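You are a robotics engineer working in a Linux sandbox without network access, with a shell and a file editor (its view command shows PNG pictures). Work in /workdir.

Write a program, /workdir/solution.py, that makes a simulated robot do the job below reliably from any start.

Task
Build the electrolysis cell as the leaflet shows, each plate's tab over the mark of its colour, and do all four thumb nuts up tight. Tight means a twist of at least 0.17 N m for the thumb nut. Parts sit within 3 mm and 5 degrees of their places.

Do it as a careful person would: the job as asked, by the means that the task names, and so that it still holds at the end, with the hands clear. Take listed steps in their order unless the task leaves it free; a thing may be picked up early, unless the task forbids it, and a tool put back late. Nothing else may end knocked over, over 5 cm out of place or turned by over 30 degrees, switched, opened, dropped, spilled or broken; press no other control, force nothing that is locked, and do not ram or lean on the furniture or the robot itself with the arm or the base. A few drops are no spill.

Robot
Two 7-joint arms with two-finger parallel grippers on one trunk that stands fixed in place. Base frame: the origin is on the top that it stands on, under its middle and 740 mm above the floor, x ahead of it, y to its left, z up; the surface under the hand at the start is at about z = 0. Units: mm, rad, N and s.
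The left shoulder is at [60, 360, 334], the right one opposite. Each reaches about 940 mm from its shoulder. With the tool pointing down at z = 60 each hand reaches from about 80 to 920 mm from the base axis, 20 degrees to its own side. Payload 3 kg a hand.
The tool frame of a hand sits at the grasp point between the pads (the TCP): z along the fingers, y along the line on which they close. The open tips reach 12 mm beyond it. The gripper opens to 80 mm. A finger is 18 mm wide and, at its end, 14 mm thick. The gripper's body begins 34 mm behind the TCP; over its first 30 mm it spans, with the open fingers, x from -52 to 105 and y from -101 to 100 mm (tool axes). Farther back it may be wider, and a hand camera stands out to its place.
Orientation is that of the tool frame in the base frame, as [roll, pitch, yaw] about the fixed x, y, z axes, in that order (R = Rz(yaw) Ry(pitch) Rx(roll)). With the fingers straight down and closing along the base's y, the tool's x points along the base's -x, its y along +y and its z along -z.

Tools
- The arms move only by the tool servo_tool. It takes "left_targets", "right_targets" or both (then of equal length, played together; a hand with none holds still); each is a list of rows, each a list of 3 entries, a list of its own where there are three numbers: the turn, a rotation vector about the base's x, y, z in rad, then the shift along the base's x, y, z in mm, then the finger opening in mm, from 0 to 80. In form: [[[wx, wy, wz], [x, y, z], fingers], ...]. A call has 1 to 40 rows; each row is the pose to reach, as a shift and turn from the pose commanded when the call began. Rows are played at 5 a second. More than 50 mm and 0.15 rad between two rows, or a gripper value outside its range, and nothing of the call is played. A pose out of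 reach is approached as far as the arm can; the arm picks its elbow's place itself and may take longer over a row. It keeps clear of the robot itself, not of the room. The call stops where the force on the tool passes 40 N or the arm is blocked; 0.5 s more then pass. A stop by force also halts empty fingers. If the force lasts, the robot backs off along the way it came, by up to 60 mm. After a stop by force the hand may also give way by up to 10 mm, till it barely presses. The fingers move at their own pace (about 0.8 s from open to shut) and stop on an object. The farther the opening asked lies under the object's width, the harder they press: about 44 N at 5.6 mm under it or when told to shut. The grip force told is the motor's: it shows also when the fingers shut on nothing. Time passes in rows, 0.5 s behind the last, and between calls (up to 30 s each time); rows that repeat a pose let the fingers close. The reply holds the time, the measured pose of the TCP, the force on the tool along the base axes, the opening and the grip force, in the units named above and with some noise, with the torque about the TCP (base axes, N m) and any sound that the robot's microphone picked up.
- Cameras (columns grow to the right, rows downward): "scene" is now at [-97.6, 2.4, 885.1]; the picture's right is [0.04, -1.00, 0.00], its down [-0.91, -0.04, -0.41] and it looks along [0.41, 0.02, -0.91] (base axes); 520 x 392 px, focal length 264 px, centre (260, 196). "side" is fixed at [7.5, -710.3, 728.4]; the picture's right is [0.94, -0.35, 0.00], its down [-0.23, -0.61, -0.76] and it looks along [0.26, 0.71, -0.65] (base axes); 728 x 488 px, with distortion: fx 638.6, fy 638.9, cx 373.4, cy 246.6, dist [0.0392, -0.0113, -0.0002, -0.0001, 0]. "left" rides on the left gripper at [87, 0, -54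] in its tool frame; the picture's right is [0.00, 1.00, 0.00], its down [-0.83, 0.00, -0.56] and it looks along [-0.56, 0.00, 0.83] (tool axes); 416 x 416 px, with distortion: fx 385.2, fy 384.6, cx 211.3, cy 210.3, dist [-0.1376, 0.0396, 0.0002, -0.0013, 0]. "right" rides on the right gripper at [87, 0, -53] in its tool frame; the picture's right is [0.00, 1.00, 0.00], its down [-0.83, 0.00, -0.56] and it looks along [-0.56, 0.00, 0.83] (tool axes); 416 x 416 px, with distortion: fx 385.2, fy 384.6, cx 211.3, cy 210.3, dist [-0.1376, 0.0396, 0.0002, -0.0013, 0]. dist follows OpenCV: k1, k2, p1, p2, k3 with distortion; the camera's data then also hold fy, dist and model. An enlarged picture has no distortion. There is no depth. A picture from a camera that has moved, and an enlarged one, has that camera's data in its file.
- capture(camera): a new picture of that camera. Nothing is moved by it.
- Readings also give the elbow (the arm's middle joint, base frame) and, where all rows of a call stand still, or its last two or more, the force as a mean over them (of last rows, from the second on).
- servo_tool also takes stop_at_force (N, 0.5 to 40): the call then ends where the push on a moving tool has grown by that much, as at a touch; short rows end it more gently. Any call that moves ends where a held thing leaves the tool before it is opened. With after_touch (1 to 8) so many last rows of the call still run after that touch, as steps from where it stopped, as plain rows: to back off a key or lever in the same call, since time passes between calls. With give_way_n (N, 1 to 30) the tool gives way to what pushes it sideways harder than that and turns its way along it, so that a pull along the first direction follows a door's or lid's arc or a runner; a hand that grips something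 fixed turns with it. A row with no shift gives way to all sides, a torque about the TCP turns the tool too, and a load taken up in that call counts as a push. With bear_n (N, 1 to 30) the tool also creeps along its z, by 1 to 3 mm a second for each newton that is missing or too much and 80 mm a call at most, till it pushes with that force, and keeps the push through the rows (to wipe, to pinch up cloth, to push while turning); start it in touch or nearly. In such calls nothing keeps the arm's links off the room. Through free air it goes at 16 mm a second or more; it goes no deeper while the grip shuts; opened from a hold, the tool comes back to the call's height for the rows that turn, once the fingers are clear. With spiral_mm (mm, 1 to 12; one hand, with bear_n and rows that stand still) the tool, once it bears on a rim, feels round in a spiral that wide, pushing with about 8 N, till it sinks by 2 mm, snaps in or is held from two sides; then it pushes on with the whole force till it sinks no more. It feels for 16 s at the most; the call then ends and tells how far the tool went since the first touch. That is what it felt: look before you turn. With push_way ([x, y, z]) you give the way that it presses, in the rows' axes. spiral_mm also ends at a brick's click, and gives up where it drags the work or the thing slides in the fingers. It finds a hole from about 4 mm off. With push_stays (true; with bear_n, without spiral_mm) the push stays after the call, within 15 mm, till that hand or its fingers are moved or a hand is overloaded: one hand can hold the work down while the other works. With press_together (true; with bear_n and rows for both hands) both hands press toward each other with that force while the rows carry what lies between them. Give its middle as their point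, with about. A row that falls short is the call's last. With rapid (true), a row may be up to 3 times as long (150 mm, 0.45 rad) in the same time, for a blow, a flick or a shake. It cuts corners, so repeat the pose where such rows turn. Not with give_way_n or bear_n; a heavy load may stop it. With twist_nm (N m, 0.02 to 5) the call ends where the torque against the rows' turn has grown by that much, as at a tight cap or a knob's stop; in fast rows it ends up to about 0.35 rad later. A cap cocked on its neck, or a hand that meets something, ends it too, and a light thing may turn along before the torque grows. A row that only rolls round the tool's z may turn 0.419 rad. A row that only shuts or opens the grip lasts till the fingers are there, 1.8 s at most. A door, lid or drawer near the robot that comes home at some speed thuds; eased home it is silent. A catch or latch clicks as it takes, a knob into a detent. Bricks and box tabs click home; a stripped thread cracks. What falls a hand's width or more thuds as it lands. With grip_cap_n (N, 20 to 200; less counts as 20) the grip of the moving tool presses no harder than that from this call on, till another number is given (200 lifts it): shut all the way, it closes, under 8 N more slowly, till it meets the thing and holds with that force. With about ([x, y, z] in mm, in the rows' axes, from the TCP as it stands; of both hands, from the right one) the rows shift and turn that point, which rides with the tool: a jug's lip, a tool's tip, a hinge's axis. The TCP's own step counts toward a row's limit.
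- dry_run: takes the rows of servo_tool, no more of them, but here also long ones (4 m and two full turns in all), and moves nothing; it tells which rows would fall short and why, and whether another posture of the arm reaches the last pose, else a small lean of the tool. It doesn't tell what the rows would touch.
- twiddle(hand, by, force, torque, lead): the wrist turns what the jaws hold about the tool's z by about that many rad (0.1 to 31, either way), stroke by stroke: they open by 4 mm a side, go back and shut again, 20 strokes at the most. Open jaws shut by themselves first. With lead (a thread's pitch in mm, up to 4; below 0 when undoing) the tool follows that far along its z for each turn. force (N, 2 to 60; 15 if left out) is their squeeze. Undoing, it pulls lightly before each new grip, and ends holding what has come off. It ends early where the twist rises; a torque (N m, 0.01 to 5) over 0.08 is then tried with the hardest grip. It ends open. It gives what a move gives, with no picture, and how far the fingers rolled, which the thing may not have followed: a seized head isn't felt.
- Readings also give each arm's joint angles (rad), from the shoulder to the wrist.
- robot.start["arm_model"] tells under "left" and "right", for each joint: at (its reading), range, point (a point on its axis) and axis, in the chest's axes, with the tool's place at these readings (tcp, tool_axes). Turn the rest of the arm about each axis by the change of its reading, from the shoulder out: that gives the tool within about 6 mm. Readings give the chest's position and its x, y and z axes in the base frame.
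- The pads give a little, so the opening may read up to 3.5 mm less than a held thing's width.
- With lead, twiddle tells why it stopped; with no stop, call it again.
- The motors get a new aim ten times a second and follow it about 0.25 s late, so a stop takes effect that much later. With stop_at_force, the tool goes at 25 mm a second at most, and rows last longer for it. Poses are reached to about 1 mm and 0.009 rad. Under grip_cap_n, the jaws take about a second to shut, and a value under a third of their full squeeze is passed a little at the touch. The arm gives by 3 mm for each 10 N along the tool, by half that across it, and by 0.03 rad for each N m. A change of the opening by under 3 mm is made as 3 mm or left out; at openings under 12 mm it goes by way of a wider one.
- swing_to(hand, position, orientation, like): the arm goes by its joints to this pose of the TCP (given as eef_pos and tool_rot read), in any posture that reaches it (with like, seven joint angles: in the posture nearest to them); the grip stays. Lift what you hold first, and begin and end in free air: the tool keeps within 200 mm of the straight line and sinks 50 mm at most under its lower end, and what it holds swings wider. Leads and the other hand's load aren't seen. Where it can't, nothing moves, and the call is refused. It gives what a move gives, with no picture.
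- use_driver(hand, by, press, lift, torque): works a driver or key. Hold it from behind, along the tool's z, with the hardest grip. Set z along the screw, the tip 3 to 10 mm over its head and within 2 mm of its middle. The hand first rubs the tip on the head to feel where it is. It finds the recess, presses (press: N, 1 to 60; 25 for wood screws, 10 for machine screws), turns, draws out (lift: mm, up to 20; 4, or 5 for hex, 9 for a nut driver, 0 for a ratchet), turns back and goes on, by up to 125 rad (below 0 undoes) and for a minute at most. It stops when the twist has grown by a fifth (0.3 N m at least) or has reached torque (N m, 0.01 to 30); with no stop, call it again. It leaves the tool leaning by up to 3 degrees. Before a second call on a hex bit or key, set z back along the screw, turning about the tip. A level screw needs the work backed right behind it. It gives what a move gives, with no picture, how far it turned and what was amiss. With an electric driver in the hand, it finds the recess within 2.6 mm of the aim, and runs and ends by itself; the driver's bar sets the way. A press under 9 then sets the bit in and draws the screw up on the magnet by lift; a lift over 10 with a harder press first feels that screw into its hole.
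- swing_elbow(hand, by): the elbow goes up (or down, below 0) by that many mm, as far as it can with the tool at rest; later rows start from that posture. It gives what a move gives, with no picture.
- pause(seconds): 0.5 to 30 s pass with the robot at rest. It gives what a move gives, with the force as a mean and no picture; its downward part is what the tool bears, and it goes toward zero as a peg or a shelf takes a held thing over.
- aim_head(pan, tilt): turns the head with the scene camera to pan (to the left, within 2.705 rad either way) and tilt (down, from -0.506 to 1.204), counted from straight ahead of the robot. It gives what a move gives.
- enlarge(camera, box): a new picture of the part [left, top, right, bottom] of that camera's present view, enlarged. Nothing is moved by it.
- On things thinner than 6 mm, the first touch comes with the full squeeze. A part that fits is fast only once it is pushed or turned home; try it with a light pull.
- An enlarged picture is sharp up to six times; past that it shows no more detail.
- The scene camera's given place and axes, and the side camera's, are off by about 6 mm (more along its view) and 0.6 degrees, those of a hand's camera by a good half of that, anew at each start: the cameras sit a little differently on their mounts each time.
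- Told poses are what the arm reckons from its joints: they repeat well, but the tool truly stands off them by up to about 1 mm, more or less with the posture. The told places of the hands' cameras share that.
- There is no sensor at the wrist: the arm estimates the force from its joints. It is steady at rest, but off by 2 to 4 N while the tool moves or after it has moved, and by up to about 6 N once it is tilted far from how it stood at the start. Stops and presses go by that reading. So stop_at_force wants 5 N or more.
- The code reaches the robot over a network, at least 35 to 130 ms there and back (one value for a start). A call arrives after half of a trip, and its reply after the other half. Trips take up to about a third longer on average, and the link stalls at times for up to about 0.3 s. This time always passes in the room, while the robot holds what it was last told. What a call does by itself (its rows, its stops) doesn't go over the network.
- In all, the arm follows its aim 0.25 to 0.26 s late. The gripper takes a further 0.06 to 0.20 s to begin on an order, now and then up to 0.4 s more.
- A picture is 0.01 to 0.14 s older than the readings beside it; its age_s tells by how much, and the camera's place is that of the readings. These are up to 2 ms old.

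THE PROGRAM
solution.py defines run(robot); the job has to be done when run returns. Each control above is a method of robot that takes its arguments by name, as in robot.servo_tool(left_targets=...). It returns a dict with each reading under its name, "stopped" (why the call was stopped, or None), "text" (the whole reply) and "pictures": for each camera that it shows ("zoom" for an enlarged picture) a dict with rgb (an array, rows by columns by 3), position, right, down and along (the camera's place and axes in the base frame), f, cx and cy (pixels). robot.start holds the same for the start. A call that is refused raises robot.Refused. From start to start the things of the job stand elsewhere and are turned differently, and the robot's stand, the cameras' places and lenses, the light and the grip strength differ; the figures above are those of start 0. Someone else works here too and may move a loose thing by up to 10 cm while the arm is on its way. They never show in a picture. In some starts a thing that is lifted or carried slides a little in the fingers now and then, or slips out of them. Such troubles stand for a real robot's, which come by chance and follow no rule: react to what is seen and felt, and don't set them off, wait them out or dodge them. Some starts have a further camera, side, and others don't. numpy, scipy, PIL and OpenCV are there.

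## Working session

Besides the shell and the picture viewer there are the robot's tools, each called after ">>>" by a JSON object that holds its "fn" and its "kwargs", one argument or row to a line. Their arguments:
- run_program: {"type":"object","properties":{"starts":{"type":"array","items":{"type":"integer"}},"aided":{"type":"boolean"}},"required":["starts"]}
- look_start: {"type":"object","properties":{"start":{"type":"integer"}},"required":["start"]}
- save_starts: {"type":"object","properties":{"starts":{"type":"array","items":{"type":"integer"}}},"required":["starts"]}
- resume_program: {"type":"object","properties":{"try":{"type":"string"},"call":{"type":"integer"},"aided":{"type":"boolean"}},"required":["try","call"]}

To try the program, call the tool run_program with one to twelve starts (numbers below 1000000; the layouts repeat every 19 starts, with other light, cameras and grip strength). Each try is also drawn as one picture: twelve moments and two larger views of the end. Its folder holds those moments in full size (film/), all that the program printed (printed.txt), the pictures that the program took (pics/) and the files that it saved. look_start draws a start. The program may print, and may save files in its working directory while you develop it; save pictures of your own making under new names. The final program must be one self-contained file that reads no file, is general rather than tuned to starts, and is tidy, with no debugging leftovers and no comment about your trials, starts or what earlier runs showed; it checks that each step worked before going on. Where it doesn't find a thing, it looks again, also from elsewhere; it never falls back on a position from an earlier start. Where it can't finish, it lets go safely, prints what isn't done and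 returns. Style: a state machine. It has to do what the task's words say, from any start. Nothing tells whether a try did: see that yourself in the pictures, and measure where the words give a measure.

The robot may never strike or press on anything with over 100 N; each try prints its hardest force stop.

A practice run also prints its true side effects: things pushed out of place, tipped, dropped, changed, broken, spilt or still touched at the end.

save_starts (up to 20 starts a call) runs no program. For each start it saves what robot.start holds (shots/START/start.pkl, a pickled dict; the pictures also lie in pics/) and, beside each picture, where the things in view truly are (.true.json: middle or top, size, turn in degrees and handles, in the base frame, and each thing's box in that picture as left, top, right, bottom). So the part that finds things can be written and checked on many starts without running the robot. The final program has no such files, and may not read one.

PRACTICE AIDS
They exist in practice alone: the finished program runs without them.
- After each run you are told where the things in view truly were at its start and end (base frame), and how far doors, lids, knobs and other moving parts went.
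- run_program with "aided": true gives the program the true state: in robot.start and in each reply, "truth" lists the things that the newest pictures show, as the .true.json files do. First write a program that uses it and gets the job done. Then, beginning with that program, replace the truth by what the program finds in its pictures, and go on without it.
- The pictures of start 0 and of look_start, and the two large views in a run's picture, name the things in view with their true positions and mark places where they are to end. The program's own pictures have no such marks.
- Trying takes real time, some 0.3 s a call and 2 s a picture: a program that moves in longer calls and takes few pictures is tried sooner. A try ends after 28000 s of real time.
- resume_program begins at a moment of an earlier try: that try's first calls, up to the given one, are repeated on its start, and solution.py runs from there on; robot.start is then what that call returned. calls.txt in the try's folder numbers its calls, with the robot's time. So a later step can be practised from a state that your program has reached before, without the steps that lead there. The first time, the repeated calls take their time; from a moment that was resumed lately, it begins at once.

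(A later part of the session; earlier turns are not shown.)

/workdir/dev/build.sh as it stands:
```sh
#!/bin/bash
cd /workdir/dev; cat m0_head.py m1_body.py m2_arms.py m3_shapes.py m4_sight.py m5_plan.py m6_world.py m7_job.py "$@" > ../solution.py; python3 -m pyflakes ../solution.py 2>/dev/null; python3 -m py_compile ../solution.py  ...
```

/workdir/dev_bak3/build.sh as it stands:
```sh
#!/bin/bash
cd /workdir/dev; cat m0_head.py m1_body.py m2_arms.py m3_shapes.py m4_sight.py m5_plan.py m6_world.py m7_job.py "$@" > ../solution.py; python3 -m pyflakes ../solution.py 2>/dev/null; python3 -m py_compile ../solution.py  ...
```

```bash
cd /workdir/dev; cat m6_world.py; cat dbg.py
```

```text
# ---------------------------------------------------------------- what is where

HEAD_TILT = 1.13
TABLE_AREA = ((370, 0), (350, 600))     # middle and reach
ROBOT_FEET = (((0, 0), 55), ((60, 360), 100), ((60, -360), 100))    # middles and radii
CALIBRATION_VIEWS = [flat(25, 0, 185, -1.2), flat(25, 0, 185, 1.2), flat(85, 15, 185, 0), flat(15, -15, 125, 0)]


class Eyes:
    """Takes views with the head's camera and with those of the hands."""

    def __init__(self, arms):
        self.arms = arms
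        self.cameras = {name: Camera() for name in ("scene", *HANDS)}
        self.seats = {hand: inverse(arms.tool(hand)) @ told_pose(arms.reading["pictures"][hand]) for hand in HANDS}

    def look(self, hand):
        self.arms.call("pause", seconds=0.5)
        picture = self.arms.call("capture", camera=hand)["pictures"][hand]
        tool, gap = self.arms.tool(hand), self.arms.width(hand) / 2
        pad = gap + 1.5 if self.arms.squeezing(hand) else gap - 2
        fingers = [box((-12, 12), (side * pad, side * (gap + 32)), (-34, 14)).at(tool) for side in (-1, 1)]
        return View(self.cameras[hand], [picture], fingers, told=tool @ self.seats[hand])

    def overview(self, pan):
        """The table and the leaflet from the head, pieced together from enlarged pictures."""
        self.arms.park()
        self.arms.call("aim_head", pan=pan, tilt=HEAD_TILT)
        whole = self.arms.call("capture", camera="scene")["pictures"]["scene"]
        tiles = []
        for xs, ys in itertools.product(((-20, 330), (330, 760)), ((-600, -200), (-200, 200), (200, 600))):
            top = LEAFLET_HEIGHT if xs[0] > 0 and sum(ys) == 0 else 0
            seen = carry(inverse(told_pose(whole)), box(xs, ys, (0, top)).corners())
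            pixels = seen[:, :2] / seen[:, 2:] * whole["f"] + (whole["cx"], whole["cy"])
            frame = np.r_[np.maximum(pixels.min(0) - 2, 0), np.minimum(pixels.max(0) + 2, whole["rgb"].shape[1::-1])]
            tiles.append(self.arms.call("enlarge", camera="scene", box=[int(n) for n in frame])["pictures"]["zoom"])
        return View(self.cameras["scene"], tiles, focal=950)


@dataclass(eq=False)
class Thing:
    shape: Shape
    pose: np.ndarray = None     # None while it is not known
    seen_close: bool = False
    missed_grips: int = 0
    leads: list = field(default_factory=list)   # where to search for it while it is missing

    @property
    def place(self):
        return self.pose[:3, 3]


class CellLost(Trouble):
    """A hand's camera does not show the cell where it was."""


def convincing(shape):
    """The least score with which a hand's view shows such a thing."""
    return 0.33 if shape in (BLOCK, NUT) else 0.42


def off_the_table(shape):
    """The shape as it looks before other things: the clear block shows its tint only against the table."""
    return shape.without_colours() if shape is BLOCK else shape


def sliding_along(eye, T, rise):
    """T raised by that much along the line of sight from the eye."""
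    sight = eye - T[:3, 3]
    return moved(T, sight * rise / sight[2])


def standing(eye, T):
    """The pose T, seen from the eye, of a thing that stands on the table."""
    return flat(*sliding_along(eye, T, -T[2, 3])[:3, 3], yaw_of(T))


def bulk_of(things):
    return [solid for thing in things if thing.pose is not None for solid in thing.shape.bulk(thing.pose)]


def outside(points, circles):
    """Which points lie, seen from above, in none of the circles."""
    free = np.ones(np.shape(points)[:-1], bool)
    for middle, radius in circles:
        free &= np.linalg.norm(points[..., :2] - middle[:2], axis=-1) > radius
    return free


def table_places(height, step):
    places = grid((*TABLE_AREA[0], height), TABLE_AREA[1], step)
    return places[outside(places, ROBOT_FEET)]


class World:
    """Where the things are, as far as the views have shown it."""

    def __init__(self, room):
        self.room = room
        self.leaflet, self.trays = Thing(LEAFLET), [Thing(SHEET_TRAY), Thing(BAR_TRAY)]
        self.loose = [Thing(step.shape) for step in assembly()]
        self.built = []     # with their poses in the cell's frame
        self.mirages = []   # things from the head's views that a closer look did not bear out

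    def known(self, without=None):
        return [thing for thing in self.loose if thing.pose is not None and thing is not without]

    def unknown(self, shape):
        return [thing for thing in self.loose if thing.pose is None and thing.shape is shape]

    def forget(self, part):
        if not part.seen_close:
            self.mirages.append(replace(part))
        part.pose, part.seen_close, part.leads = None, False, [np.r_[part.place[:2], 10]]

    def built_things(self):
        return [Thing(thing.shape, self.room.cell @ thing.pose) for thing in self.built]

    def on_cell(self, T):
        return math.dist(T[:2, 3], self.room.cell[:2, 3]) < 60 and T[2, 3] > STACK_FOOT

    def cell_boxes(self):
        """The cell as far as it is built, and the leaflet."""
        return (bulk_of([Thing(CELL, self.room.cell)] + self.built_things())
                + [solid.grown(3) for solid in bulk_of([self.leaflet])])

    def boxes(self, without=None):
        return self.cell_boxes() + bulk_of(self.trays + self.known(without))

    def cell_clutter(self):
        return Clutter(self.cell_boxes(), self.room.cell[:3, 3])

    # -- from the head

    def find_cell(self, view):
        """Finds the leaflet and the cell's base."""
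        if self.leaflet.pose is None:
            T, score = search(LEAFLET, view, grid((520, 0, 0), (130, 250), 6), 2, 0.2)[0]
            if score < 0.4:
                raise Trouble("the leaflet is not to be seen")
            self.leaflet.pose = self.room.leaflet = standing(view.eye, T)
        shape = CELL.with_parts(self.built, (BAR, NUT))
        T, score = search(shape, view.without(bulk_of([self.leaflet])), table_places(0, 7), 3)[0]
        if score < 0.3:
            raise Trouble("the cell's base is not to be seen")
        self.room.cell = standing(view.eye, T)

    def survey(self, view):
        """Finds the trays and parts whose places are not known."""
        view = view.without([solid.grown(3) for solid in bulk_of([self.leaflet] + self.built_things())])
        for tray in self.trays:
            if tray.pose is None:
                T, score = search(tray.shape, view, table_places(0, 7), 2, 0.2)[0]
                tray.pose = standing(view.eye, T) if score > 0.3 else None
        for shape in (GASKET, ANODE, MEMBRANE, CATHODE, BAR, NUT, BLOCK):
            missing = self.unknown(shape)
            if missing:
                taken = self.rivals(shape) + [thing for thing in self.mirages if thing.shape is shape]
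                if shape is BLOCK:
                    taken += [Thing(CELL, self.room.cell)] + [t for t in self.known() if t.shape not in (BAR, NUT)]
                found = self.candidates(shape, view, table_places(12, 5 if shape in (BAR, NUT) else 7), len(missing), taken)
                for part, (T, score) in zip(missing, found):
                    if score > 0.3:
                        part.pose, part.leads = self.rested(part, T, view.eye, 25), []

    def rivals(self, shape, without=None):
        """The other things of this shape that lie in plain sight."""
        built = self.built_things() if shape in (BAR, NUT) else []
        return [thing for thing in self.known(without) + built if thing.shape is shape]

    def masked(self, view, rivals):
        """The view, blind to the rivals and to the leaflet with its drawings."""
        return view.without([solid.grown(1) for solid in bulk_of(rivals + [self.leaflet])])

    @staticmethod
    def candidates(shape, view, places, count, taken):
        """The likeliest poses among the places for things of this shape, apart from the taken ones."""
        circles = [(thing.place, 18 if shape is NUT else 25) for thing in taken] + list(ROBOT_FEET)
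        places = places[outside(places, circles) & view.shows(places)]
        found = search(shape, view, places, count + 2) if len(places) else []
        return [(T, score) for T, score in found if outside(T[:3, 3], circles)]

    def rested(self, part, T, eye, doubt):
        """The pose T, moved along the line of sight to where the part lies on something."""
        shape, T = part.shape, tidied(part.shape, T)
        if T[2, 2] > 0.9985:
            T = flat(*T[:3, 3], yaw_of(T) if shape.turns else 0)
        floors = [thing.shape.boxes[0].at(thing.pose) for thing in self.trays + [Thing(CELL, self.room.cell)]
                  if thing.pose is not None]
        gaps = [Clutter(boxes, T[:3, 3]).leeway(shape.bulk(T)) for boxes in (floors, self.boxes(part))]
        gap = gaps[0] if gaps[0] < 0 else min(gaps, key=abs)
        return sliding_along(eye, T, -gap) if gap < doubt and (abs(gap) < doubt or gaps[0] < 0) else T

    # -- from a hand

    def hunt(self, part, view, point):
        """Looks around the point, also on the cell, for a part whose place is not known."""
        shape, rivals = part.shape, self.rivals(part.shape)
        levels = [grid((*point[:2], 10), 150, 5)]
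        if math.dist(point[:2], self.room.cell[:2, 3]) < 150:
            levels += [grid(self.room.cell[:3, 3] + (0, 0, height), 70, 4) for height in (35, 55, 75)]
        masked = self.masked(view, rivals)
        found = [entry for places in levels for entry in self.candidates(shape, masked, places, 1, rivals)]
        T, score = max(found, key=lambda entry: entry[1], default=(None, 0))
        if score >= convincing(shape):
            part.pose, part.seen_close, part.leads = self.rested(part, T, view.eye, 6), True, []

    def sight(self, part, view, reach, spread, heights=None):
        """Looks for the part within reach of where it is thought to be; tells whether it is there."""
        rivals = [thing for thing in self.rivals(part.shape, part) if math.dist(thing.place, part.place) > 20]
        T, score = locate(part.shape, [self.masked(view, rivals) if reach > 30 else view], part.pose, reach, spread, heights)
        if score < convincing(part.shape) or any(math.dist(thing.place, T[:3, 3]) < 10 for thing in rivals):
            return False
        part.pose, part.seen_close = self.rested(part, T, view.eye, 3.5), True
        return True

    def sight_around(self, part, view):
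        """Looks for the part at its place and then around it, and takes in its neighbours as well."""
        if not (self.sight(part, view, 24, 0.35) or self.sight(part, view, 120, math.pi, (5, 20))):
            return False
        for thing in self.known(part):
            if math.dist(thing.place, part.place) < 130 and view.shows(thing.place[None])[0] and not thing.seen_close:
                self.sight(thing, view, 15, 0.2)
        for fixture in self.trays + [self.leaflet]:
            if fixture.pose is not None and min(off_slab(part.place, b.pose, b.half) for b in bulk_of([fixture])) < 70:
                self.refit_fixture(fixture, view)
        part.pose = self.rested(part, part.pose, view.eye, 3.5)
        return True

    def refit_fixture(self, fixture, view):
        steps = (0,) if fixture.seen_close else (-6, -3, 0, 3, 6)
        starts = [fixture.pose @ pose((x, y, 0)) for x in steps for y in steps]
        T, score = best_fit(fixture.shape, starts, [view], (4, 4, 0.1, 0.001, 0.001, 0.01), 3, bulk_of(self.known()))
        if score > 0.4:
            fixture.pose, fixture.seen_close = T, True
            self.room.leaflet = self.leaflet.pose

    def sight_cell(self, view, blocks=()):
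        """Measures the cell's pose; blocks hide parts of it. The bars have play, so they only guide the fit."""
        whole = CELL.with_parts(self.built, (BAR, NUT))
        outline, before = whole.without_colours(), self.room.cell
        starts = [before @ pose((x, y, 0)) for x in (-4, 0, 4) for y in (-4, 0, 4)]
        T, score = best_fit(outline, starts, [view], LEVEL, 3, blocks)
        if score < (0.33 if apart(T, before)[0] < 1.5 else 0.45):
            rough, _ = locate(whole, [view.without(blocks[:1])], before, 110, 0.8)
            T, score = fit(outline, standing(view.eye, rough), [view], LEVEL, 3, blocks)
            if score < 0.5:
                raise CellLost("the cell is not where it was")
        exact = CELL.with_parts(self.built, (NUT,)).without_colours()
        T, _ = fit(exact, T, [view], (0.7, 0.7, 0.1, 0.001, 0.001, 0.015), 1.0, blocks)
        self.room.cell = flat(*T[:2, 3], 0, yaw_of(T))

    def sight_on_guides(self, shape, seat, view):
        """The pose of a part that is on the pins or rods over this seat, or None if none shows there."""
        starts = [self.room.cell @ seat @ pose((0, 0, z)) for z in (0, 3, 6, 10, 15, 22)]
        slack = (0.3, 0.3, 5, 0.02, 0.02, 0.02) if shape is NUT else (0.7, 0.7, 5, 0.1, 0.1, 0.02)
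        T, score = best_fit(off_the_table(shape), starts, [view], slack, 2.5)
        return T if score > 0.48 else None


import pickle, time, traceback
_F = open('log.txt', 'w'); _VIEWS = []; _J = {}; _N = [0]
np.set_printoptions(precision=1, suppress=True, linewidth=200)
def _log(*a): print(*a, file=_F, flush=True)
_NAMES = {'cell gasket':GASKET,'anode plate':ANODE,'cathode plate':CATHODE,'membrane frame':MEMBRANE,'top cell block':BLOCK,'clamp bar':BAR,'thumb nut':NUT,'cell base':CELL,'leaflet':LEAFLET}
def _tpose(t):
    T=flat(*t['centre'],math.radians(t['yaw'])); n=t['name']
    if 'anode' in n: T=T@flat(12,0,0,math.pi)
    if 'cathode' in n: T=T@flat(-12,0,0,0)
    if 'bar' in n: T=T@flat(0,0,0,math.pi/2)
    if 'base' in n: T[2,3]=0
    if n=='leaflet': T=T@flat(0,-96.5,-133,math.pi/2)
    return T
def _ps(T): return 'None' if T is None else '(%.1f %.1f %.1f y%.0f t%.0f)' % (*T[:3,3], math.degrees(yaw_of(T)), math.degrees(math.acos(np.clip(T[2,2],-1,1))))
def _vs(shape, T):
    ts = [t for t in _J.get('truth', []) if getattr(_NAMES.get(t['name']),'name',0)==shape.name]
    if not ts or T is None: return ''
    t = min(ts, key=lambda t: math.dist(_tpose(t)[:3,3], T[:3,3]))
    return ' err%s tt%s' % (T[:3,3]-_tpose(t)[:3,3], t['tilt'])
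_call = Arms.call
def _logged(self, control, **a):
    _N[0] += 1
    try: r = _call(self, control, **a)
    except Trouble as e: _log('  #%d' % _N[0], control, 'REFUSED', str(e)[:200]); raise
    if r.get('truth'): _J['truth'] = r['truth']
    h = a.get('hand') or ('left' if 'left_targets' in a else 'right' if 'right_targets' in a else None)
    if h:
        ex = [l[:100] for l in r['text'].split('\n') if l and not l.startswith(('left','right','chest','head','clock','truth','stop'))]
        o = {k:v for k,v in a.items() if k not in ('hand','left_targets','right_targets','position','orientation','like')}
        T = self.tool(h)
        _log('  #%d' % _N[0], r['clock'], control[:5], h[0], o or '', T[:3,3], 'y%.0f t%.0f' % (math.degrees(yaw_of(T)), math.degrees(tilt_of(T))), 'w', r[h+'_gripper_width'], 'g', r[h+'_gripper_force'], 'F', r[h+'_wrist_force'], 'Mz', r[h+'_moment'][2], (r['stopped'] or '')[:70], ex or '')
    return r
Arms.call = _logged
_look = Eyes.look
def _looked(self, hand):
    v = _look(self, hand); j = _J['job']
    _VIEWS.append(dict(n=_N[0], hand=hand, rgb=np.uint8(np.clip(v.rgb,0,255)), told=v.told, mount=v.camera.mount, focal=v.focal, centre=v.centre, known=np.packbits(v.known), grain=v.grain, tool=self.arms.tool(hand), width=self.arms.width(hand), truth=_J.get('truth'), state=_J['state'], cell=j.room.cell, held=j.held, part=j.part and (j.part.shape.name, j.part.pose), built=[(t.shape.name,t.pose.copy()) for t in j.world.built], loose=[(t.shape.name,t.pose) for t in j.world.loose], fixtures=[(t.shape.name,t.pose) for t in j.world.trays+[j.world.leaflet]]))
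    _log('  look', len(_VIEWS)-1, hand[0])
    return v
Eyes.look = _looked
def _wrapfit(name):
    f = globals()[name]
    def g(shape, *a, **k):
        _J['depth'] = _J.get('depth', 0) + 1
        try: out = f(shape, *a, **k)
        finally: _J['depth'] -= 1
        if not _J['depth']:
            for T, s in (out if name == 'search' else [out]): _log('   ', name, shape.name, _ps(T), '%.2f' % s, _vs(shape, T))
        return out
    globals()[name] = g
for _n in ('search', 'locate', 'best_fit', 'fit'): _wrapfit(_n)
def _wrapstate(name):
    f = getattr(Job, name)
    def g(self):
        _J['state'] = name; t0 = time.process_time()
        _log(name.upper(), self.todo[0].shape.name if self.todo else '', 12-len(self.todo))
        try: out = f(self)
        except Trouble as e: _log('TROUBLE', name, e); raise
        r = self.reach
        if name in ('choose','approach','carry','align') and r: _log('   plan', r.hand, _ps(r.tool), 'c%.1f w%.1f o%.0f' % (r.cost, r.width, r.opening), 'floor'*int(r.on_floor), '' if r.shift is None else r.shift, 'part', self.part and _ps(self.part.pose), 'held', _ps(self.held), 'cpu%.0f' % (time.process_time()-t0))
        return out
    setattr(Job, name, g)
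for _s in State:
    if hasattr(Job, _s.name.lower()): _wrapstate(_s.name.lower())
_stroke = Job.stroke
def _stroked(self, nut, angle, squeeze, steps=1):
    t = _stroke(self, nut, angle, squeeze, steps); _log('   STROKE nut', [n is nut for n in self.nuts].index(True), 'a%.1f twist %.2f h%.2f' % (t[0], t[1], self.height_of(nut))); return t
Job.stroke = _stroked
_print = print
def print(*a, **k):
    if k or a[0].startswith(('Not done', 'The cell')): _print(*a, **k)
    else: _J.setdefault('tr', []).append(a[0][:45])
_route = Room.route
def _routed(self, hand, start, goal, other, barred=()):
    try: return _route(self, hand, start, goal, other, barred)
    except Trouble: _log('   NOROUTE', hand, np.round(start,2).tolist(), np.round(goal,2).tolist(), np.round(other,2).tolist()); raise
Room.route = _routed
def run(robot):
    job = _J['job'] = Job(robot); _J['truth'] = robot.start.get('truth', [])
    try: job.run()
    except Exception: _log(traceback.format_exc()); raise
    finally: _log('END', job.arms.reading['clock'], _J.get('tr')); pickle.dump(_VIEWS, open('views.pkl', 'wb'))
```

```bash
cd /workdir/dev; head -c 29000 m7_job.py
```

```text
# ---------------------------------------------------------------- the job

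TOUCH, BUMP, PUSH = 5.0, 8.0, 12.0      # forces that end a move
NUT_WIDTH, NUT_OPENING = 24.0, 33.0
NUT_TRAVEL = 5.5        # from where a nut rests on its thread to its seat; a turn takes it 1 mm down
NUT_LOOSE = 0.2         # how far above its seat a nut is run down before any is tightened
LIGHT_GRIP, HARD_GRIP = 20, 200
LEVERED = 0.85          # how far a nut's knurls part the jaws as these slip on it
FEELING_TURN = 0.13     # the turn between two readings of the jaws
SLIP_TURN = 1.3         # the jaws slip on a tight nut within this turn
TURNS_AT_TIGHTENING = 36
TROUBLES_PER_STEP = 14


class State(Enum):
    CLEAR_VIEW = auto()
    FIND_CELL = auto()
    CALIBRATE = auto()
    SURVEY = auto()
    SEARCH = auto()
    CHOOSE = auto()
    APPROACH = auto()
    DRAG = auto()
    GRIP = auto()
    CARRY = auto()
    SET_DOWN = auto()
    ALIGN = auto()
    INSERT = auto()
    THREAD = auto()
    REVISIT = auto()
    CHECK = auto()
    RUN_DOWN = auto()
    TIGHTEN = auto()
    RECOVER = auto()
    GIVE_UP = auto()
    FINISH = auto()
    DONE = auto()


class Job:
    """The state machine: each state is the method of its name, which returns the next state."""

    def __init__(self, robot):
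        self.room = Room()
        self.arms = Arms(robot, self.room)
        self.eyes, self.world = Eyes(self.arms), World(self.room)
        self.planner = Planner(self.room, self.arms.joints)
        self.todo, self.skipped = assembly(), []
        self.uncalibrated = list(HANDS)
        self.pans = itertools.cycle((0.0, 0.25, -0.25))
        self.overview = None
        self.cell_lost = True
        self.troubles = 0
        self.part = None        # the part that is being worked on
        self.reach = None       # the plan that a hand is following
        self.held = None        # the part's pose in that hand, while it is held
        self.placed = False     # whether the part was left on the cell and is yet to be checked
        self.nuts = []          # the nuts that are on, in the crosswise order of their rods
        self.tightenings = 0
        self.tight_nuts = 0     # how many nuts in a row were found tight

    @property
    def step(self):
        return self.todo[0]

    @property
    def hand(self):
        return self.reach.hand

    def run(self):
        state = State.CLEAR_VIEW
        while state is not State.DONE and self.troubles < TROUBLES_PER_STEP + 4:
            try:
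                state = getattr(self, state.name.lower())()
            except Trouble as trouble:
                print(f"{state.name}: {trouble}")
                self.troubles += 1
                self.cell_lost |= isinstance(trouble, CellLost)
                self.room.caution = min(12, self.room.caution + 3 * isinstance(trouble, HeldBack))
                state = State.RECOVER
        undone = [f"a {step.shape.name} is not on" for step in self.skipped + self.todo]
        if self.tight_nuts < len(RODS):
            undone.append("not all thumb nuts are tight")
        print("Not done: " + "; ".join(undone) if undone else "The cell is built and its four nuts are tight.")

    def onward(self):
        """The state that takes the job up from where it stands."""
        if self.troubles >= TROUBLES_PER_STEP:
            return State.GIVE_UP
        if self.cell_lost:
            return State.FIND_CELL
        if self.uncalibrated:
            return State.CALIBRATE
        if self.holding():
            return State.CARRY
        if self.placed:
            return State.REVISIT
        if self.todo:
            return State.CHOOSE
        if any(self.height_of(nut) > NUT_LOOSE + 0.1 for nut in self.nuts):
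            return State.RUN_DOWN
        unfinished = self.tight_nuts < len(self.nuts) and self.tightenings < TURNS_AT_TIGHTENING
        return State.TIGHTEN if unfinished else State.FINISH

    # -- finding things

    def clear_view(self):
        """Draws both hands back and up from where they start."""
        for hand in HANDS:
            self.arms.slide(hand, moved(self.arms.tool(hand), (-100, 0, 120)))
        return self.onward()

    def find_cell(self):
        self.overview = self.eyes.overview(next(self.pans))
        self.world.find_cell(self.overview)
        self.cell_lost = False
        return self.onward()

    def calibrate(self):
        """Fits each hand camera's mount, and the head camera's, to the cell's base."""
        hand, rough = self.uncalibrated[0], self.room.cell
        views = []
        for q in self.planner.circuit(hand, CALIBRATION_VIEWS):
            self.arms.engage(hand, q)
            views.append(self.eyes.look(hand))
        T, _ = locate(CELL, views, rough, 24, 0.12)
        for reach in (8, 3):
            T, score = fit(CELL, flat(*T[:2, 3], 0, yaw_of(T)), views, LEVEL, reach, calibrate=True)
        if score < 0.5:
            views[0].camera.mount = np.eye(4)
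            raise CellLost(f"the {hand} camera does not show the cell where the head's camera did")
        self.room.cell = flat(*T[:2, 3], 0, yaw_of(T))
        shift = (self.room.cell - rough)[:3, 3]
        if np.linalg.norm(shift) < 25:
            self.overview.camera.mount = inverse(self.overview.told) @ moved(self.overview.pose, shift)
            self.world.leaflet.pose = self.room.leaflet = moved(self.room.leaflet, shift)
        self.uncalibrated.pop(0)
        if not self.uncalibrated:
            self.world.survey(self.overview)
        return self.onward()

    def survey(self):
        """Looks over the table from the head; should that not do, the hands will search all of it."""
        self.troubles += 2
        self.world.survey(self.eyes.overview(next(self.pans)))
        if not any(part.shape is self.step.shape for part in self.world.known()):
            places = sorted(table_places(10, 170), key=lambda place: math.dist(place, self.room.cell[:3, 3]))
            self.world.unknown(self.step.shape)[0].leads = places
        return self.onward()

    def look_out(self, point, distance):
        """Brings a hand to where its camera shows the point, from another side than before."""
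        self.reach = self.planner.lookout(point, distance)
        if self.reach:
            self.arms.engage(self.hand, self.reach.high)
        return self.reach is not None

    def search(self):
        """Looks with a hand's camera at the next place where the missing part may lie."""
        point = self.part.leads.pop(0)
        if self.look_out(point, 240):
            self.world.hunt(self.part, self.eyes.look(self.hand), point)
        return self.onward()

    def sight_part(self):
        if not self.world.sight_around(self.part, self.eyes.look(self.hand)):
            self.world.forget(self.part)
            raise Trouble(f"the {self.part.shape.name} is not where it was")

    # -- taking a part

    def plan_taking(self, part, like=None):
        """A grip on the part or, if there is none that works, a way to drag it to where there is."""
        situation = (self.step, part.pose, self.world.boxes(part), self.world.cell_clutter(), like)
        grip = self.planner.picking(*situation)
        if grip and (part.missed_grips < 2 or self.world.on_cell(part.pose)):
            return grip
        return self.planner.dragging(*situation) or grip

    def choose(self):
        """Picks the part for the next step; a part that has gone missing is searched for first."""
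        self.part = next((part for part in self.world.unknown(self.step.shape) if part.leads), None)
        if self.part:
            return State.SEARCH
        plans = [(self.plan_taking(part), part) for part in self.world.known() if part.shape is self.step.shape]
        if not plans:
            return State.SURVEY
        self.reach, self.part = min(plans, key=lambda plan: plan[0].cost if plan[0] else math.inf)
        if self.reach is None:
            self.world.forget(self.part)
            raise Trouble(f"there is no way to take the {self.part.shape.name} as it seems to lie")
        return State.APPROACH

    def approach(self):
        """Looks from above and again from close by, until the plan holds."""
        for _ in range(5):
            self.arms.engage(self.hand, self.reach.high)
            self.sight_part()
            earlier, self.reach = self.reach, self.plan_taking(self.part, self.reach)
            if self.reach is None:
                return State.CHOOSE
            if not self.reach.alike(earlier):
                continue
            self.arms.fingers(self.hand, self.reach.opening)
            self.arms.move(self.hand, self.reach.back(LOW_LOOK), step=25, stop_at_force=PUSH)
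            self.sight_part()
            earlier, self.reach = self.reach, self.plan_taking(self.part, self.reach)
            if self.reach and self.reach.alike(earlier):
                return State.GRIP if self.reach.shift is None else State.DRAG
            self.arms.retreat(earlier, 5)
            if self.reach is None:
                return State.CHOOSE
        raise Trouble(f"no plan for taking the {self.part.shape.name} holds")

    def lower_fingers(self):
        """Brings the fingers to where the plan wants them; a floor or a top under them is felt for."""
        arms, hand, plan = self.arms, self.hand, self.reach
        if abs(arms.opening[hand] - plan.opening) > 2:
            arms.fingers(hand, plan.opening)
        arms.move(hand, plan.back(LOW_LOOK - 10))
        arms.move(hand, plan.back(16), step=10, stop_at_force=BUMP)
        arms.settle(hand, plan.back(16), 0.6)
        feeling = plan.on_floor or plan.shift is not None
        if arms.slide(hand, plan.back(-3 if feeling else 0), step=2 if feeling else 4, stop_at_force=TOUCH):
            if (plan.tool - arms.tool(hand))[:3, 3] @ plan.way > (1.8 if plan.on_floor else 4):
                raise Trouble(f"the fingers met something on their way to the {self.part.shape.name}")
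            if plan.shift is None:
                arms.move(hand, moved(arms.tool(hand), -TIP_GAP * plan.way))

    def drag(self):
        """Presses on a part with shut fingers and drags it."""
        arms, hand, part = self.arms, self.hand, self.part
        self.troubles += 1
        self.lower_fingers()
        start = arms.aim[hand]
        arms.slide(hand, moved(start, self.reach.shift), step=3, bear_n=TOUCH)
        part.pose, part.missed_grips = moved(part.pose, (arms.tool(hand) - start)[:3, 3]), 0
        arms.move(hand, moved(arms.tool(hand), (0, 0, LOW_LOOK)), step=12)
        arms.rise(hand)
        self.sight_part()
        return self.onward()

    def grip(self):
        arms, hand, part = self.arms, self.hand, self.part
        part.missed_grips += 1
        self.lower_fingers()
        arms.fingers(hand, 0, grip_cap_n=part.shape.squeeze)
        self.held = inverse(arms.tool(hand)) @ part.pose
        self.held[1, 3] = (inverse(self.reach.tool) @ part.pose)[1, 3]      # the jaws centre what they hold
        self.check_width()
        if self.fast_on_cell():
            self.troubles += 1
            return self.leave_on_cell()
        arms.move(hand, moved(arms.aim[hand], -15 * self.reach.way), step=5)
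        arms.retreat(self.reach, LOW_LOOK - 15)
        self.check_width()
        part.missed_grips = 0
        return State.CARRY

    def holding(self):
        return self.held is not None and -7 < self.arms.width(self.hand) - self.reach.width < 5

    def check_width(self):
        if not self.holding():
            raise Trouble(f"the fingers do not hold the {self.part.shape.name}")

    def held_pose(self):
        return self.arms.tool(self.hand) @ self.held

    def let_go(self, T):
        self.part.pose, self.held, self.room.load = T, None, np.zeros((0, 3))
        self.arms.fingers(self.hand, self.reach.width + RELEASE)

    # -- putting it on

    def sight_held(self, view):
        """Measures the part's pose in the fingers; tells whether the view shows it there."""
        self.check_width()
        shape, tool = self.part.shape, self.arms.tool(self.hand)
        T, score = (nut_in_fingers(view, tool, self.held) if shape is NUT else
                    part_in_fingers(off_the_table(shape), view, tool, self.held))
        between_pads = min(off_slab(carry(tool, (0, 0, 6)), b.pose, b.half) for b in shape.bulk(T)) < 8
        seen = between_pads and score >= (0.2 if shape is NUT else 0.25)
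        if seen:
            self.held = inverse(tool) @ T
        self.room.load = corners_of(shape.bulk(self.held))
        return seen

    def plan_placing(self, like=None):
        return self.planner.placing(self.step, self.hand, self.held, self.reach.width, self.world.cell_clutter(), like)

    def carry(self):
        self.sight_held(self.eyes.look(self.hand))
        placing = self.plan_placing()
        if placing is None:
            return State.SET_DOWN
        self.reach = placing
        self.arms.engage(self.hand, placing.high)
        return State.ALIGN

    def lay_down(self):
        arms, hand = self.arms, self.hand
        arms.rise(hand)
        self.reach, lying = self.planner.setting_down(self.step, hand, self.held, self.reach.width,
                                                      self.world.boxes(self.part), self.world.cell_clutter())
        arms.engage(hand, self.reach.high)
        arms.move(hand, self.reach.back(LOW_LOOK), step=25)
        arms.move(hand, self.reach.back(12), step=10, stop_at_force=BUMP)
        arms.slide(hand, self.reach.back(-3), step=3, stop_at_force=TOUCH)
        self.let_go(lying)
        arms.retreat(self.reach, LOW_LOOK)

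    def set_down(self):
        """Lays the part on a free spot, to take it anew."""
        self.troubles += 1
        self.lay_down()
        self.sight_part()
        return self.onward()

    def height_over_seat(self):
        return self.held_pose()[2, 3] - self.step.seats[0][2, 3]

    def over_guides(self, gap):
        """The tool's pose with the part that far above the tops of its pins or rods."""
        lowest = corners_of(self.part.shape.bulk(self.reach.tool @ self.held))[:, 2].min()
        return self.reach.back(self.step.guide_top + gap - lowest)

    def nearest_seat(self, T):
        return min(self.step.seats, key=lambda seat: apart(self.room.cell @ seat, T)[1])

    def over_seat(self, T, tolerance):
        return math.dist(T[:2, 3], (self.room.cell @ self.step.seats[0])[:2, 3]) < tolerance

    def align(self):
        """Sees the part and the cell in one picture, and brings the one over the other."""
        arms, hand = self.arms, self.hand
        for _ in range(6):
            view = self.eyes.look(hand)
            seen = self.sight_held(view)
            self.world.sight_cell(view, self.part.shape.bulk(self.held_pose()))
            earlier, placing = self.reach, self.plan_placing(self.reach)
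            if placing is None or not placing.alike(earlier):
                arms.retreat(earlier, 5)
                self.planner.failed.append(earlier)
                self.troubles += 1
                return self.onward()
            self.reach = placing
            hover = self.over_guides(7 if seen else 20)
            distance, angle = apart(arms.tool(hand), hover)
            if distance < 2.5 and angle < 0.03:
                return State.SET_DOWN if not seen else State.THREAD if self.part.shape is NUT else State.INSERT
            if distance > 30:
                arms.slide(hand, moved(hover, (0, 0, 25)), step=25)
            arms.move(hand, hover, step=10, stop_at_force=BUMP)
        raise Trouble(f"the {self.part.shape.name} does not line up with the cell")

    def fast_on_cell(self):
        """Whether the held part is on its pins or rods and withstands a light pull."""
        T = self.held_pose()
        if not self.over_seat(T, 8) or T[2, 3] > self.step.guide_top + self.part.shape.half[2] + 6:
            return False
        pulled = moved(self.arms.aim[self.hand], (0, 0, 8))
        return self.arms.slide(self.hand, pulled, step=0.7, stop_at_force=PUSH - 1) is not None

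    def finish_step(self, T):
        """Counts the part as built in, at the pose T in the cell's frame."""
        self.world.loose.remove(self.part)
        self.world.built.append(Thing(self.todo.pop(0).shape, T))
        self.nuts = [thing for thing in self.world.built if thing.shape is NUT]
        self.part, self.placed, self.troubles = None, False, 0
        self.planner.failed, self.room.caution = [], 0.0

    def leave_on_cell(self, turned=0.0):
        """Lets go of the part. A nut is only left once its thread holds it; other parts are looked at next."""
        seat = self.nearest_seat(self.held_pose())
        self.placed = True
        self.let_go(self.room.cell @ seat)
        if self.part.shape is NUT:
            self.finish_step(moved(seat, (0, 0, NUT_TRAVEL - turned / math.tau)))
        self.arms.retreat(self.reach, HOVER)
        return State.CHECK if self.placed else self.onward()

    def insert(self):
        arms, hand, step = self.arms, self.hand, self.step
        arms.settle(hand, self.over_guides(3), 0.35)
        to_the_seat = (self.reach.tool @ self.held)[2, 3] - step.seats[0][2, 3] < 1
        arms.slide(hand, self.reach.back(-1.5 if to_the_seat else 0), step=3, stop_at_force=PUSH)
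        snagged = arms.tool(hand)[2, 3] > self.reach.tool[2, 3] + 3
        if snagged or self.height_over_seat() > step.highest + 1:
            arms.play(hand, arms.still(hand, 2), bear_n=PUSH, spiral_mm=4, push_way=[0, 0, -1])
        if self.height_over_seat() > step.highest + 1:
            raise Trouble(f"the {step.shape.name} does not go on")
        return self.leave_on_cell()

    def stroke_length(self):
        return float(np.clip(self.room.roll_range(self.hand, self.arms.joints(self.hand))[1], 1.0, STROKE))

    def thread(self):
        """Lowers the nut on to its rod, gives it a first turn and tries whether the thread has taken it."""
        arms, hand = self.arms, self.hand
        arms.settle(hand, self.over_guides(2), 0.3)
        arms.slide(hand, self.reach.back(NUT_TRAVEL - 2), step=1.5, stop_at_force=TOUCH)
        if self.height_over_seat() > NUT_TRAVEL + 1.5:
            arms.play(hand, arms.still(hand, 2), bear_n=BUMP, spiral_mm=3, push_way=[0, 0, -1])
        angle, axis = self.stroke_length(), (self.held_pose() - arms.tool(hand))[:3, 3]
        arms.roll(hand, angle, step=0.14, bear_n=TOUCH, about=axis.tolist())
        if not self.fast_on_cell():
            raise Trouble("the thread has not taken the thumb nut")
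        return self.leave_on_cell(angle)

    def revisit(self):
        if not self.look_out((self.room.cell @ self.step.seats[0])[:3, 3], 170):
            raise Trouble("no hand can look at the cell")
        return State.CHECK

    def check(self):
        """Sees whether the part lies on its seat; if it is not there or hangs higher, it is taken anew."""
        view, part = self.eyes.look(self.hand), self.part
        seat = self.nearest_seat(part.pose)
        self.world.sight_cell(view, part.shape.bulk(part.pose))
        T, self.placed = self.world.sight_on_guides(part.shape, seat, view), False
        if T is None:
            self.world.forget(part)
            raise Trouble(f"the {part.shape.name} is not on the cell")
        part.pose = T
        if part.shape is NUT or T[2, 3] > seat[2, 3] + 2.5 or tilt_of(T) > 0.085:
            raise Trouble(f"the {part.shape.name} does not lie on its seat")
        self.finish_step(seat)
        return self.onward()

    # -- turning the nuts

    @staticmethod
    def height_of(nut):
        return nut.place[2] - NUT_SEAT

    def around(self, nut):
        """The tool's pose with the fingers around a nut that is on its rod."""
        return flat(*carry(self.room.cell, nut.place), yaw_of(self.reach.tool)) @ inverse(NUT_HELD)

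    def reach_nut(self, nut):
        arms = self.arms
        self.reach = self.planner.turning(nut.place)
        if self.reach is None:
            raise Trouble("no hand can turn the thumb nut")
        arms.engage(self.hand, self.reach.high)
        if abs(arms.opening[self.hand] - NUT_OPENING) > 2:
            arms.fingers(self.hand, NUT_OPENING)
        arms.move(self.hand, self.reach.back(HOVER + 10), step=25)
        self.world.sight_cell(self.eyes.look(self.hand))
        arms.settle(self.hand, moved(self.around(nut), (0, 0, HOVER - 5)), 1.0)
        arms.move(self.hand, self.around(nut), step=5, stop_at_force=BUMP)

    def stroke(self, nut, angle, squeeze, steps=1):
        """Turns the nut on by a stroke of the wrist; tells the angle turned and whether the nut stood fast.

        A nut that stands fast levers the jaws apart with its knurls, and the stroke ends there.
        """
        arms, hand = self.arms, self.hand
        arms.settle(hand, self.around(nut), 0.4)
        arms.fingers(hand, 0, grip_cap_n=squeeze)
        narrowest, turned, fast = arms.width(hand), 0.0, False
        if abs(narrowest - NUT_WIDTH) > 4:
            raise Trouble("the fingers do not find the thumb nut on its rod")
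        for _ in range(steps):
            arms.roll(hand, angle / steps, sink=angle / steps / math.tau)
            narrowest, turned = min(narrowest, arms.width(hand)), turned + angle / steps
            fast = arms.width(hand) > narrowest + LEVERED
            if fast:
                break
        nut.pose[2, 3] = max(NUT_SEAT - 0.5, nut.pose[2, 3] - turned / math.tau)
        arms.fingers(hand, NUT_OPENING)
        arms.roll(hand, -turned)
        return turned, fast

    def run_down(self):
        """Turns the highest nut down until it is just short of its bar."""
        nut = max(self.nuts, key=self.height_of)
        self.reach_nut(nut)
        longest = self.stroke_length()
        while self.height_of(nut) > NUT_LOOSE + 0.1:
            self.stroke(nut, min(longest, math.tau * (self.height_of(nut) - NUT_LOOSE)), LIGHT_GRIP)
        self.arms.retreat(self.reach, HOVER)
        return self.onward()

    def tighten(self):
        """Tightens the nuts crosswise and by degrees, going round until none yields to the hardest grip.

        That grip holds a twist of over 0.2 N m before it slips.
        """
        nut = self.nuts[self.tightenings % len(self.nuts)]
        self.reach_nut(nut)
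        longest, turned, fast = self.stroke_length(), 0.0, False
        while turned < STROKE / 2 + 0.5 and not fast:
            angle, fast = self.stroke(nut, longest, HARD_GRIP, math.ceil(longest / FEELING_TURN))
            turned += angle
        self.tight_nuts = self.tight_nuts + 1 if fast and turned < SLIP_TURN else 0
        self.tightenings, self.troubles = self.tightenings + 1, 0
        self.arms.retreat(self.reach, HOVER)
        return self.onward()

    # -- when something goes wrong

    def recover(self):
        """Accounts for a part that has left the fingers or is fast on the cell, and lifts the hands clear."""
        arms = self.arms
        if self.reach:
            self.planner.failed.append(self.reach)
        if self.holding():
            if self.fast_on_cell():
                return self.leave_on_cell()
        elif self.held is not None:
            self.let_go(self.held_pose())
            self.placed = self.over_seat(self.part.pose, 15)
            if not self.placed:
                self.world.forget(self.part)
        for hand in HANDS:
            if arms.squeezing(hand) and not self.holding():
                arms.fingers(hand, arms.width(hand) + RELEASE)
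            arms.rise(hand)
        return self.onward()

    def give_up(self):
        """Puts down what is held and leaves the step undone, and with it those that build on it."""
        if self.holding():
            try:
                self.lay_down()
            except Trouble:
                tool = self.arms.tool(self.hand)
                self.arms.slide(self.hand, moved(tool, tool[2, 3] * DOWNWARD), step=10, stop_at_force=TOUCH)
                self.let_go(None)
        if not self.todo or self.step.shape is not NUT:
            return State.FINISH
        self.skipped.append(self.todo.pop(0))
        self.held, self.placed, self.troubles = None, False, 0
        return State.RECOVER

    def finish(self):
        self.arms.park()
        return State.DONE


def run(robot):
    Job(robot).run()
```

```bash
cd /workdir/dev; tail -c +29001 m7_job.py; (time timeout 550 python3 t9.py) 2>&1 | tail -30
```

```text
1 gask/21:r3.6w29t21(1s) top :l5.7w56t27(1s) clam/9:r1.6w16t9(1s) thum:r13.2w24t27(1s)->[365. -35.   8.]t27(2s)
2 gask:r3.0w29(3s) memb:l2.6w56f(1s) gask/17:l13.6w54f(2s)->[435. 315.   6.]t0(1s) thum:r4.7w24(1s)
3 gask/14:l3.4w56t14f(5s) memb:l2.7w56f(1s) cath:r3.4w56f(1s) gask/26:r3.7w29t26(1s) top :NONE[ 154. -234.    9.](1s) drag [ 167. -223.   30.] left [52. 30.  0.] 34s
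4 memb:l2.7w56f(1s) cath/27:NONE[286. 315.  19.](1s) drag [262. 316.  33.] right [-24.   1.  -0.] 1s gask/21:l3.6w29t21(1s) top :r4.4w56t11(1s) clam/8:l1.5w16t8(1s)
5 gask:l3.1w29(2s) cath:r13.2w56t20(1s)->[365.  70.   1.]t9(1s) gask:r5.0w29t20(1s) thum/19:r1.8w24t20(4s) thum:l12.3w24t27(2s)->[ 190. -140.    8.]t27(2s)
6 gask:r3.0w29(2s) gask:l3.0w29(1s)
7 cath:r5.1w56t20(1s) gask:r5.0w29t20(1s) clam/10:r1.5w16t10(1s)
8 gask/13:r2.6w56t13(3s) memb/18:l3.4w56t17f(2s) cath:r3.4w56f(1s) thum:l11.7w24t27(1s)->[ 295. -210.    8.]t27(2s)
9 gask:r3.0w29(3s) memb:l5.6w56t11f(2s) gask:l5.2w56t20(1s) top :l5.9w56t27(1s)
10 gask:r3.0w29(2s) gask:l3.1w29(1s) top :l15.6w56t34(1s)->[ 260. -140.    9.]t34(1s) clam/8:l1.5w16t9(1s)
11 gask/22:l3.6w29t23(3s) memb:l2.6w56f(1s) gask/17:r12.8w54t11f(2s)->[435. 315.   6.]t9(1s) top :l4.1w56t20(1s) thum:r12.8w24t27(1s)->[ 295. -210.    8.]t27(2s)
12 gask:r3.1w29(1s) clam/9:l1.7w16t10(1s)
13 memb/23:NONE[385. 353.  18.](1s) drag [361. 352.  34.] right [-24.  -1.  -0.] 1s gask:r3.2w29(1s) thum:l3.2w24f(4s) thum:l11.0w24t11(2s)->[ 365. -105.    7.]t11(2s)
14 gask/17:r3.3w29t18(4s) memb:l2.6w56f(1s) gask/22:l3.3w29t23(2s) clam/12:l3.1w16t20(1s)
15 memb/17:l4.8w56t17f(2s) gask/21:l3.3w29t22(2s) top :l5.3w56t20(1s) thum/46:l12.7w24(0s)->[ 295. -210.    7.]t26(2s)
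16 memb:l2.8w56f(1s) gask/18:l4.8w29t5(2s)

real	8m9.904s
user	8m7.131s
sys	0m0.596s
```

```bash
cd /workdir/dev; cat t19.py; echo ------; cat t20.py; echo -----; cat lib.py; cat sm.py; ls ../runs | tail -12
```

```text
from lib import *
d=views('025_start18')[36]
room=Room(); room.cell=d['cell']; W=World(room)
for t,(n,T) in zip(W.trays+[W.leaflet],d['fixtures']): t.pose=T
room.leaflet=W.leaflet.pose
W.loose=[Thing(SH[n],T) for n,T in d['loose']]; W.built=[Thing(SH[n],T) for n,T in d['built']]
for t in W.loose+W.trays: print(t.shape.name, None if t.pose is None else (t.place.round(), round(math.degrees(yaw_of(t.pose))), round(math.degrees(tilt_of(t.pose)))))
print(d['part'], d['cell'])
for t in d['truth']: print(t['name'],t['centre'],t['yaw'],t['tilt'])
P=Planner(room,lambda h:PARKED); step=assembly()[3]
part=[t for t in W.loose if t.shape is CATHODE][0]
if part.pose is None: part.pose=flat(207,321,20,math.radians(-94))
if __name__=='__main__':
  T=part.pose; C=Clutter(W.boxes(part),T[:3,3])
  G=list(P.grips(CATHODE,T,C)); print(len(G))
  for g in G[:200]:
    for h in HANDS:
        q=postures(h,g.tool); n=len(q); q=q[abs(q[:,4])<1.9]
        print(h,g.tool[:3,3].round(),round(math.degrees(yaw_of(g.tool))),round(math.degrees(tilt_of(g.tool))),n,len(q),room.clearance(h,q).max().round() if len(q) else None,end=' | ')
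    print()
------
from t19 import *
import time,t19,lib
T=part.pose; C=Clutter(W.boxes(part),T[:3,3])
G=list(P.grips(CATHODE,T,C)); out=[]
for g in G:
    for h in HANDS:
        q=postures(h,g.tool); q=q[abs(q[:,4])<1.9]
        if len(q): c=room.clearance(h,q); out.append((c.max().round(),h,g.tool[:3,3].round(),round(math.degrees(yaw_of(g.tool))),round(math.degrees(tilt_of(g.tool))),q[c.argmax()].round(2)))
for o in sorted(out,key=lambda o:-o[0])[:6]: print(o)
for D in ((20,),(30,),(40,),(60,110)):
    lib.DRAGS=D; C=Clutter(W.boxes(part),T[:3,3],260)
    for shift,pr,pts in P.drags(CATHODE,T,C):
        ly=C.resting(CATHODE,moved(pr,shift))
        g=ly is not None and P.picking(step,ly,W.boxes(part),W.cell_clutter())
        print(shift.round(),None if ly is None else ly[2,3].round(),g and (g.hand,round(g.cost,1)),end=' | ')
    t0=time.time(); o=P.dragging(step,T,W.boxes(part),W.cell_clutter()); print('\n',D,o and (o.hand,o.tool[:3,3],o.shift,o.cost),time.time()-t0)
-----
import sys,glob,pickle; sys.path.insert(0,'/workdir/dev')
from load import *
from mont import mont
for _f in ('m0_head','m1_body','m2_arms','m3_shapes','m4_sight','m5_plan','m6_world','m7_job'):
    exec(compile(open(f'/workdir/dev/{_f}.py').read(),_f,'exec'))
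np.set_printoptions(precision=2,suppress=True,linewidth=200)
NAMES={'cell gasket':GASKET,'anode plate':ANODE,'cathode plate':CATHODE,'membrane frame':MEMBRANE,'top cell block':BLOCK,'clamp bar':BAR,'thumb nut':NUT,'cell base':CELL}
SH={s.name:s for s in (GASKET,ANODE,CATHODE,MEMBRANE,BLOCK,BAR,NUT,CELL,SHEET_TRAY,BAR_TRAY,LEAFLET)}
def tpose(t):
    T=flat(*t['centre'],math.radians(t['yaw'])); n=t['name']
    if 'anode' in n: T=T@flat(12,0,0,math.pi)
    if 'cathode' in n: T=T@flat(-12,0,0,0)
    if 'bar' in n: T=T@flat(0,0,0,math.pi/2)
    if 'base' in n: T[2,3]=0
    if n=='leaflet': T=T@flat(0,-96.5,-133,math.pi/2)
    return T
def fingers_at(tool,w): return [box((-12,12),(s*(w/2-2),s*(w/2+32)),(-34,14)).at(tool) for s in(-1,1)]
def draw(v,items,k=2,blocks=()):
    im=cv2.resize(np.uint8(np.clip(v.rgb[:,:,::-1],0,255)),None,fx=k,fy=k,interpolation=cv2.INTER_CUBIC)
    for sh,T in items:
        if T is None: continue
        p,n,o,w,q=match(sh,T,v,2.0,blocks)
        for u,g in zip(v.project(carry(T,p)),q/(1+o**4)):
            cv2.circle(im,tuple(int(x) for x in np.round(((u+.5)*k-.5)*8)),9,(0,255,0) if g>.4 else (255,0,255),-1,cv2.LINE_AA,3)
    return im
_C={}
def views(run):
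    if run not in _C: _C.clear(); _C[run]=pickle.load(open(glob.glob(f'/workdir/runs/*{run}/views.pkl')[0],'rb'))
    return _C[run]
def view(run,i):
    d=views(run)[i]; v=View.__new__(View); v.camera=Camera(); v.camera.mount=d['mount']
    v.rgb=np.float32(d['rgb']); v.told,v.focal,v.centre,v.grain,v.layers=d['told'],d['focal'],d['centre'],d['grain'],{}
    v.known=np.unpackbits(d['known'])[:v.rgb.shape[0]*v.rgb.shape[1]].reshape(v.rgb.shape[:2])>0
    v.blocks=fingers_at(d['tool'],d['width']); v.d=d
    return v
def world_at(run,i):
    d=views(run)[i]; room=Room(); room.cell=d['cell']; W=World(room)
    for t,(n,T) in zip(W.trays+[W.leaflet],d['fixtures']): t.pose=T
    room.leaflet=W.leaflet.pose
    W.loose=[Thing(SH[n],T) for n,T in d['loose']]; W.built=[Thing(SH[n],T) for n,T in d['built']]
    part=None
    if d['part'] and d['part'][1] is not None: part=min([t for t in W.known() if t.shape.name==d['part'][0]],key=lambda t:apart(t.pose,d['part'][1])[0])
    return d,room,W,part,assembly()[min(11,len(W.built))]
import sys,glob,re
for r in sys.argv[1:]:
  for f in sorted(glob.glob(f'/workdir/runs/{r}*/log.txt')):
    out=[];step=None
    for n,l in enumerate(open(f),1):
        if l.startswith('TROUBLE'): out.append(f'\n   !{n}:'+l[8:].strip()[:90])
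        elif l.startswith(('DRAG','SET_DOWN','SURVEY','SEARCH','GIVE_UP','REVISIT')): out.append(f'{l.split()[0].lower()}@{n}')
        elif l.startswith('END'): out.append('\n   '+' '.join(l.split()[:2]))
        elif 'Traceback' in l or 'NOROUTE' in l or 'REFUSED' in l or 'passed its limit' in l: out.append(f'\n   ?{n}:'+l.strip()[:150])
    print(f.split('/')[3],' '.join(out))
025_start15
025_start17
025_start18
025_start4
026_start4
027_start18
027_start20
027_start21
027_start22
027_start24
027_start25
028_start0
```

```bash
cd /workdir/dev; timeout 500 python3 t20.py 2>&1 | cut -c1-600 | tail -22; ./build.sh dbg.py
```

```text
top cell block [200.0, -163.0, 9.0] 127.0 0
clamp bar [340.0, -95.0, 18.0] -89.0 0
clamp bar [356.0, -154.0, 18.0] -96.0 0
thumb nut [427.0, 63.0, 8.0] -38.0 0
thumb nut [340.0, -236.0, 12.0] 55.0 0
thumb nut [280.0, 69.0, 8.0] 165.0 0
thumb nut [298.0, -6.0, 8.0] -131.0 0
leaflet [579.0, 100.0, 133.0] -90.0 0
(np.float64(-15.0), 'left', array([205., 289.,  27.]), 86, 34, array([ 2.77,  1.02, -0.99,  3.02,  1.33,  0.9 , -1.42]))
(np.float64(-15.0), 'right', array([205., 289.,  27.]), 86, 34, array([ 1.11,  0.83,  0.28,  2.03,  0.19, -0.29, -3.61]))
(np.float64(-15.0), 'left', array([205., 289.,  27.]), -94, 34, array([ 2.76,  1.  , -0.99,  3.02,  1.32,  0.88,  1.73]))
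(np.float64(-15.0), 'right', array([205., 289.,  27.]), -94, 34, array([ 1.11,  0.83,  0.27,  2.03,  0.19, -0.29, -0.46]))
(np.float64(-21.0), 'right', array([205., 291.,  26.]), 86, 27, array([ 1.17,  0.79,  0.13,  1.98, -0.33, -0.09, -3.07]))
(np.float64(-21.0), 'right', array([205., 291.,  26.]), -94, 27, array([ 1.23,  0.79,  0.15,  1.99,  0.19, -0.09, -0.38]))
[ 10. -17.   0.] 20.0 ('right', np.float64(15.3)) | [ -0. -20.   0.] 20.0 ('right', np.float64(15.9)) | [ 17. -10.   0.] 20.0 ('right', np.float64(16.9)) | [-10. -17.   0.] None False | [20.  0.  0.] None False | [-17. -10.   0.] None False | [17. 10.  0.] None False | [-20.   0.   0.] None False | [10. 17.  0.] None False | [-17.  10.   0.] None False | [ 0. 20.  0.] None False | [-10.  17.   0.] None False | 
 (20,) ('right', array([221.51, 287.71,  33.5 ]), array([ 10.  , -17.32,   0.  ]), np.float64(11.622477592611993)) 3.9068713188171387
[ 15. -26.   0.] 20.0 ('right', np.float64(14.5)) | [ -0. -30.   0.] 20.0 ('right', np.float64(15.2)) | [ 26. -15.   0.] None False | [-15. -26.   0.] None False | [30.  0.  0.] None False | [-26. -15.   0.] None False | [26. 15.  0.] None False | [-30.   0.   0.] None False | [15. 26.  0.] None False | [-26.  15.   0.] None False | [ 0. 30.  0.] None False | [-15.  26.   0.] None False | 
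 (30,) ('right', array([221.51, 287.71,  33.5 ]), array([ 15.  , -25.98,   0.  ]), np.float64(11.622477592611993)) 2.7318859100341797
[ 20. -35.   0.] None False | [ -0. -40.   0.] None False | [ 35. -20.   0.] None False | [-20. -35.   0.] None False | [40.  0.  0.] None False | [-35. -20.   0.] None False | [35. 20.  0.] None False | [-40.   0.   0.] None False | [20. 35.  0.] None False | [-35.  20.   0.] None False | [ 0. 40.  0.] 22.0 None | [-20.  35.   0.] None False | 
 (40,) None 0.8923916816711426
[ 30. -52.   0.] None False | [ -0. -60.   0.] None False | [ 52. -30.   0.] None False | [-30. -52.   0.] None False | [60.  0.  0.] None False | [ 55. -95.   0.] None False | [-52. -30.   0.] 6.0 None | [  -0. -110.    0.] None False | [52. 30.  0.] None False | [ 95. -55.   0.] None False | [-60.   0.   0.] 6.0 None | [30. 52.  0.] None False | [-55. -95.   0.] None False | [-52.  30.   0.] 6.0 None | [ 0. 60.  0.] None False | [-30.  52.   0.] None False | [110.   0.   0.] None False | [-95. -55.   0.] 1.0 None | [95. 55.  0.] None False | [-110.    0.    0.] 1.0 None | [55. 95.  0.] None 
 (60, 110) None 7.064748048782349
2437 ../solution.py
```

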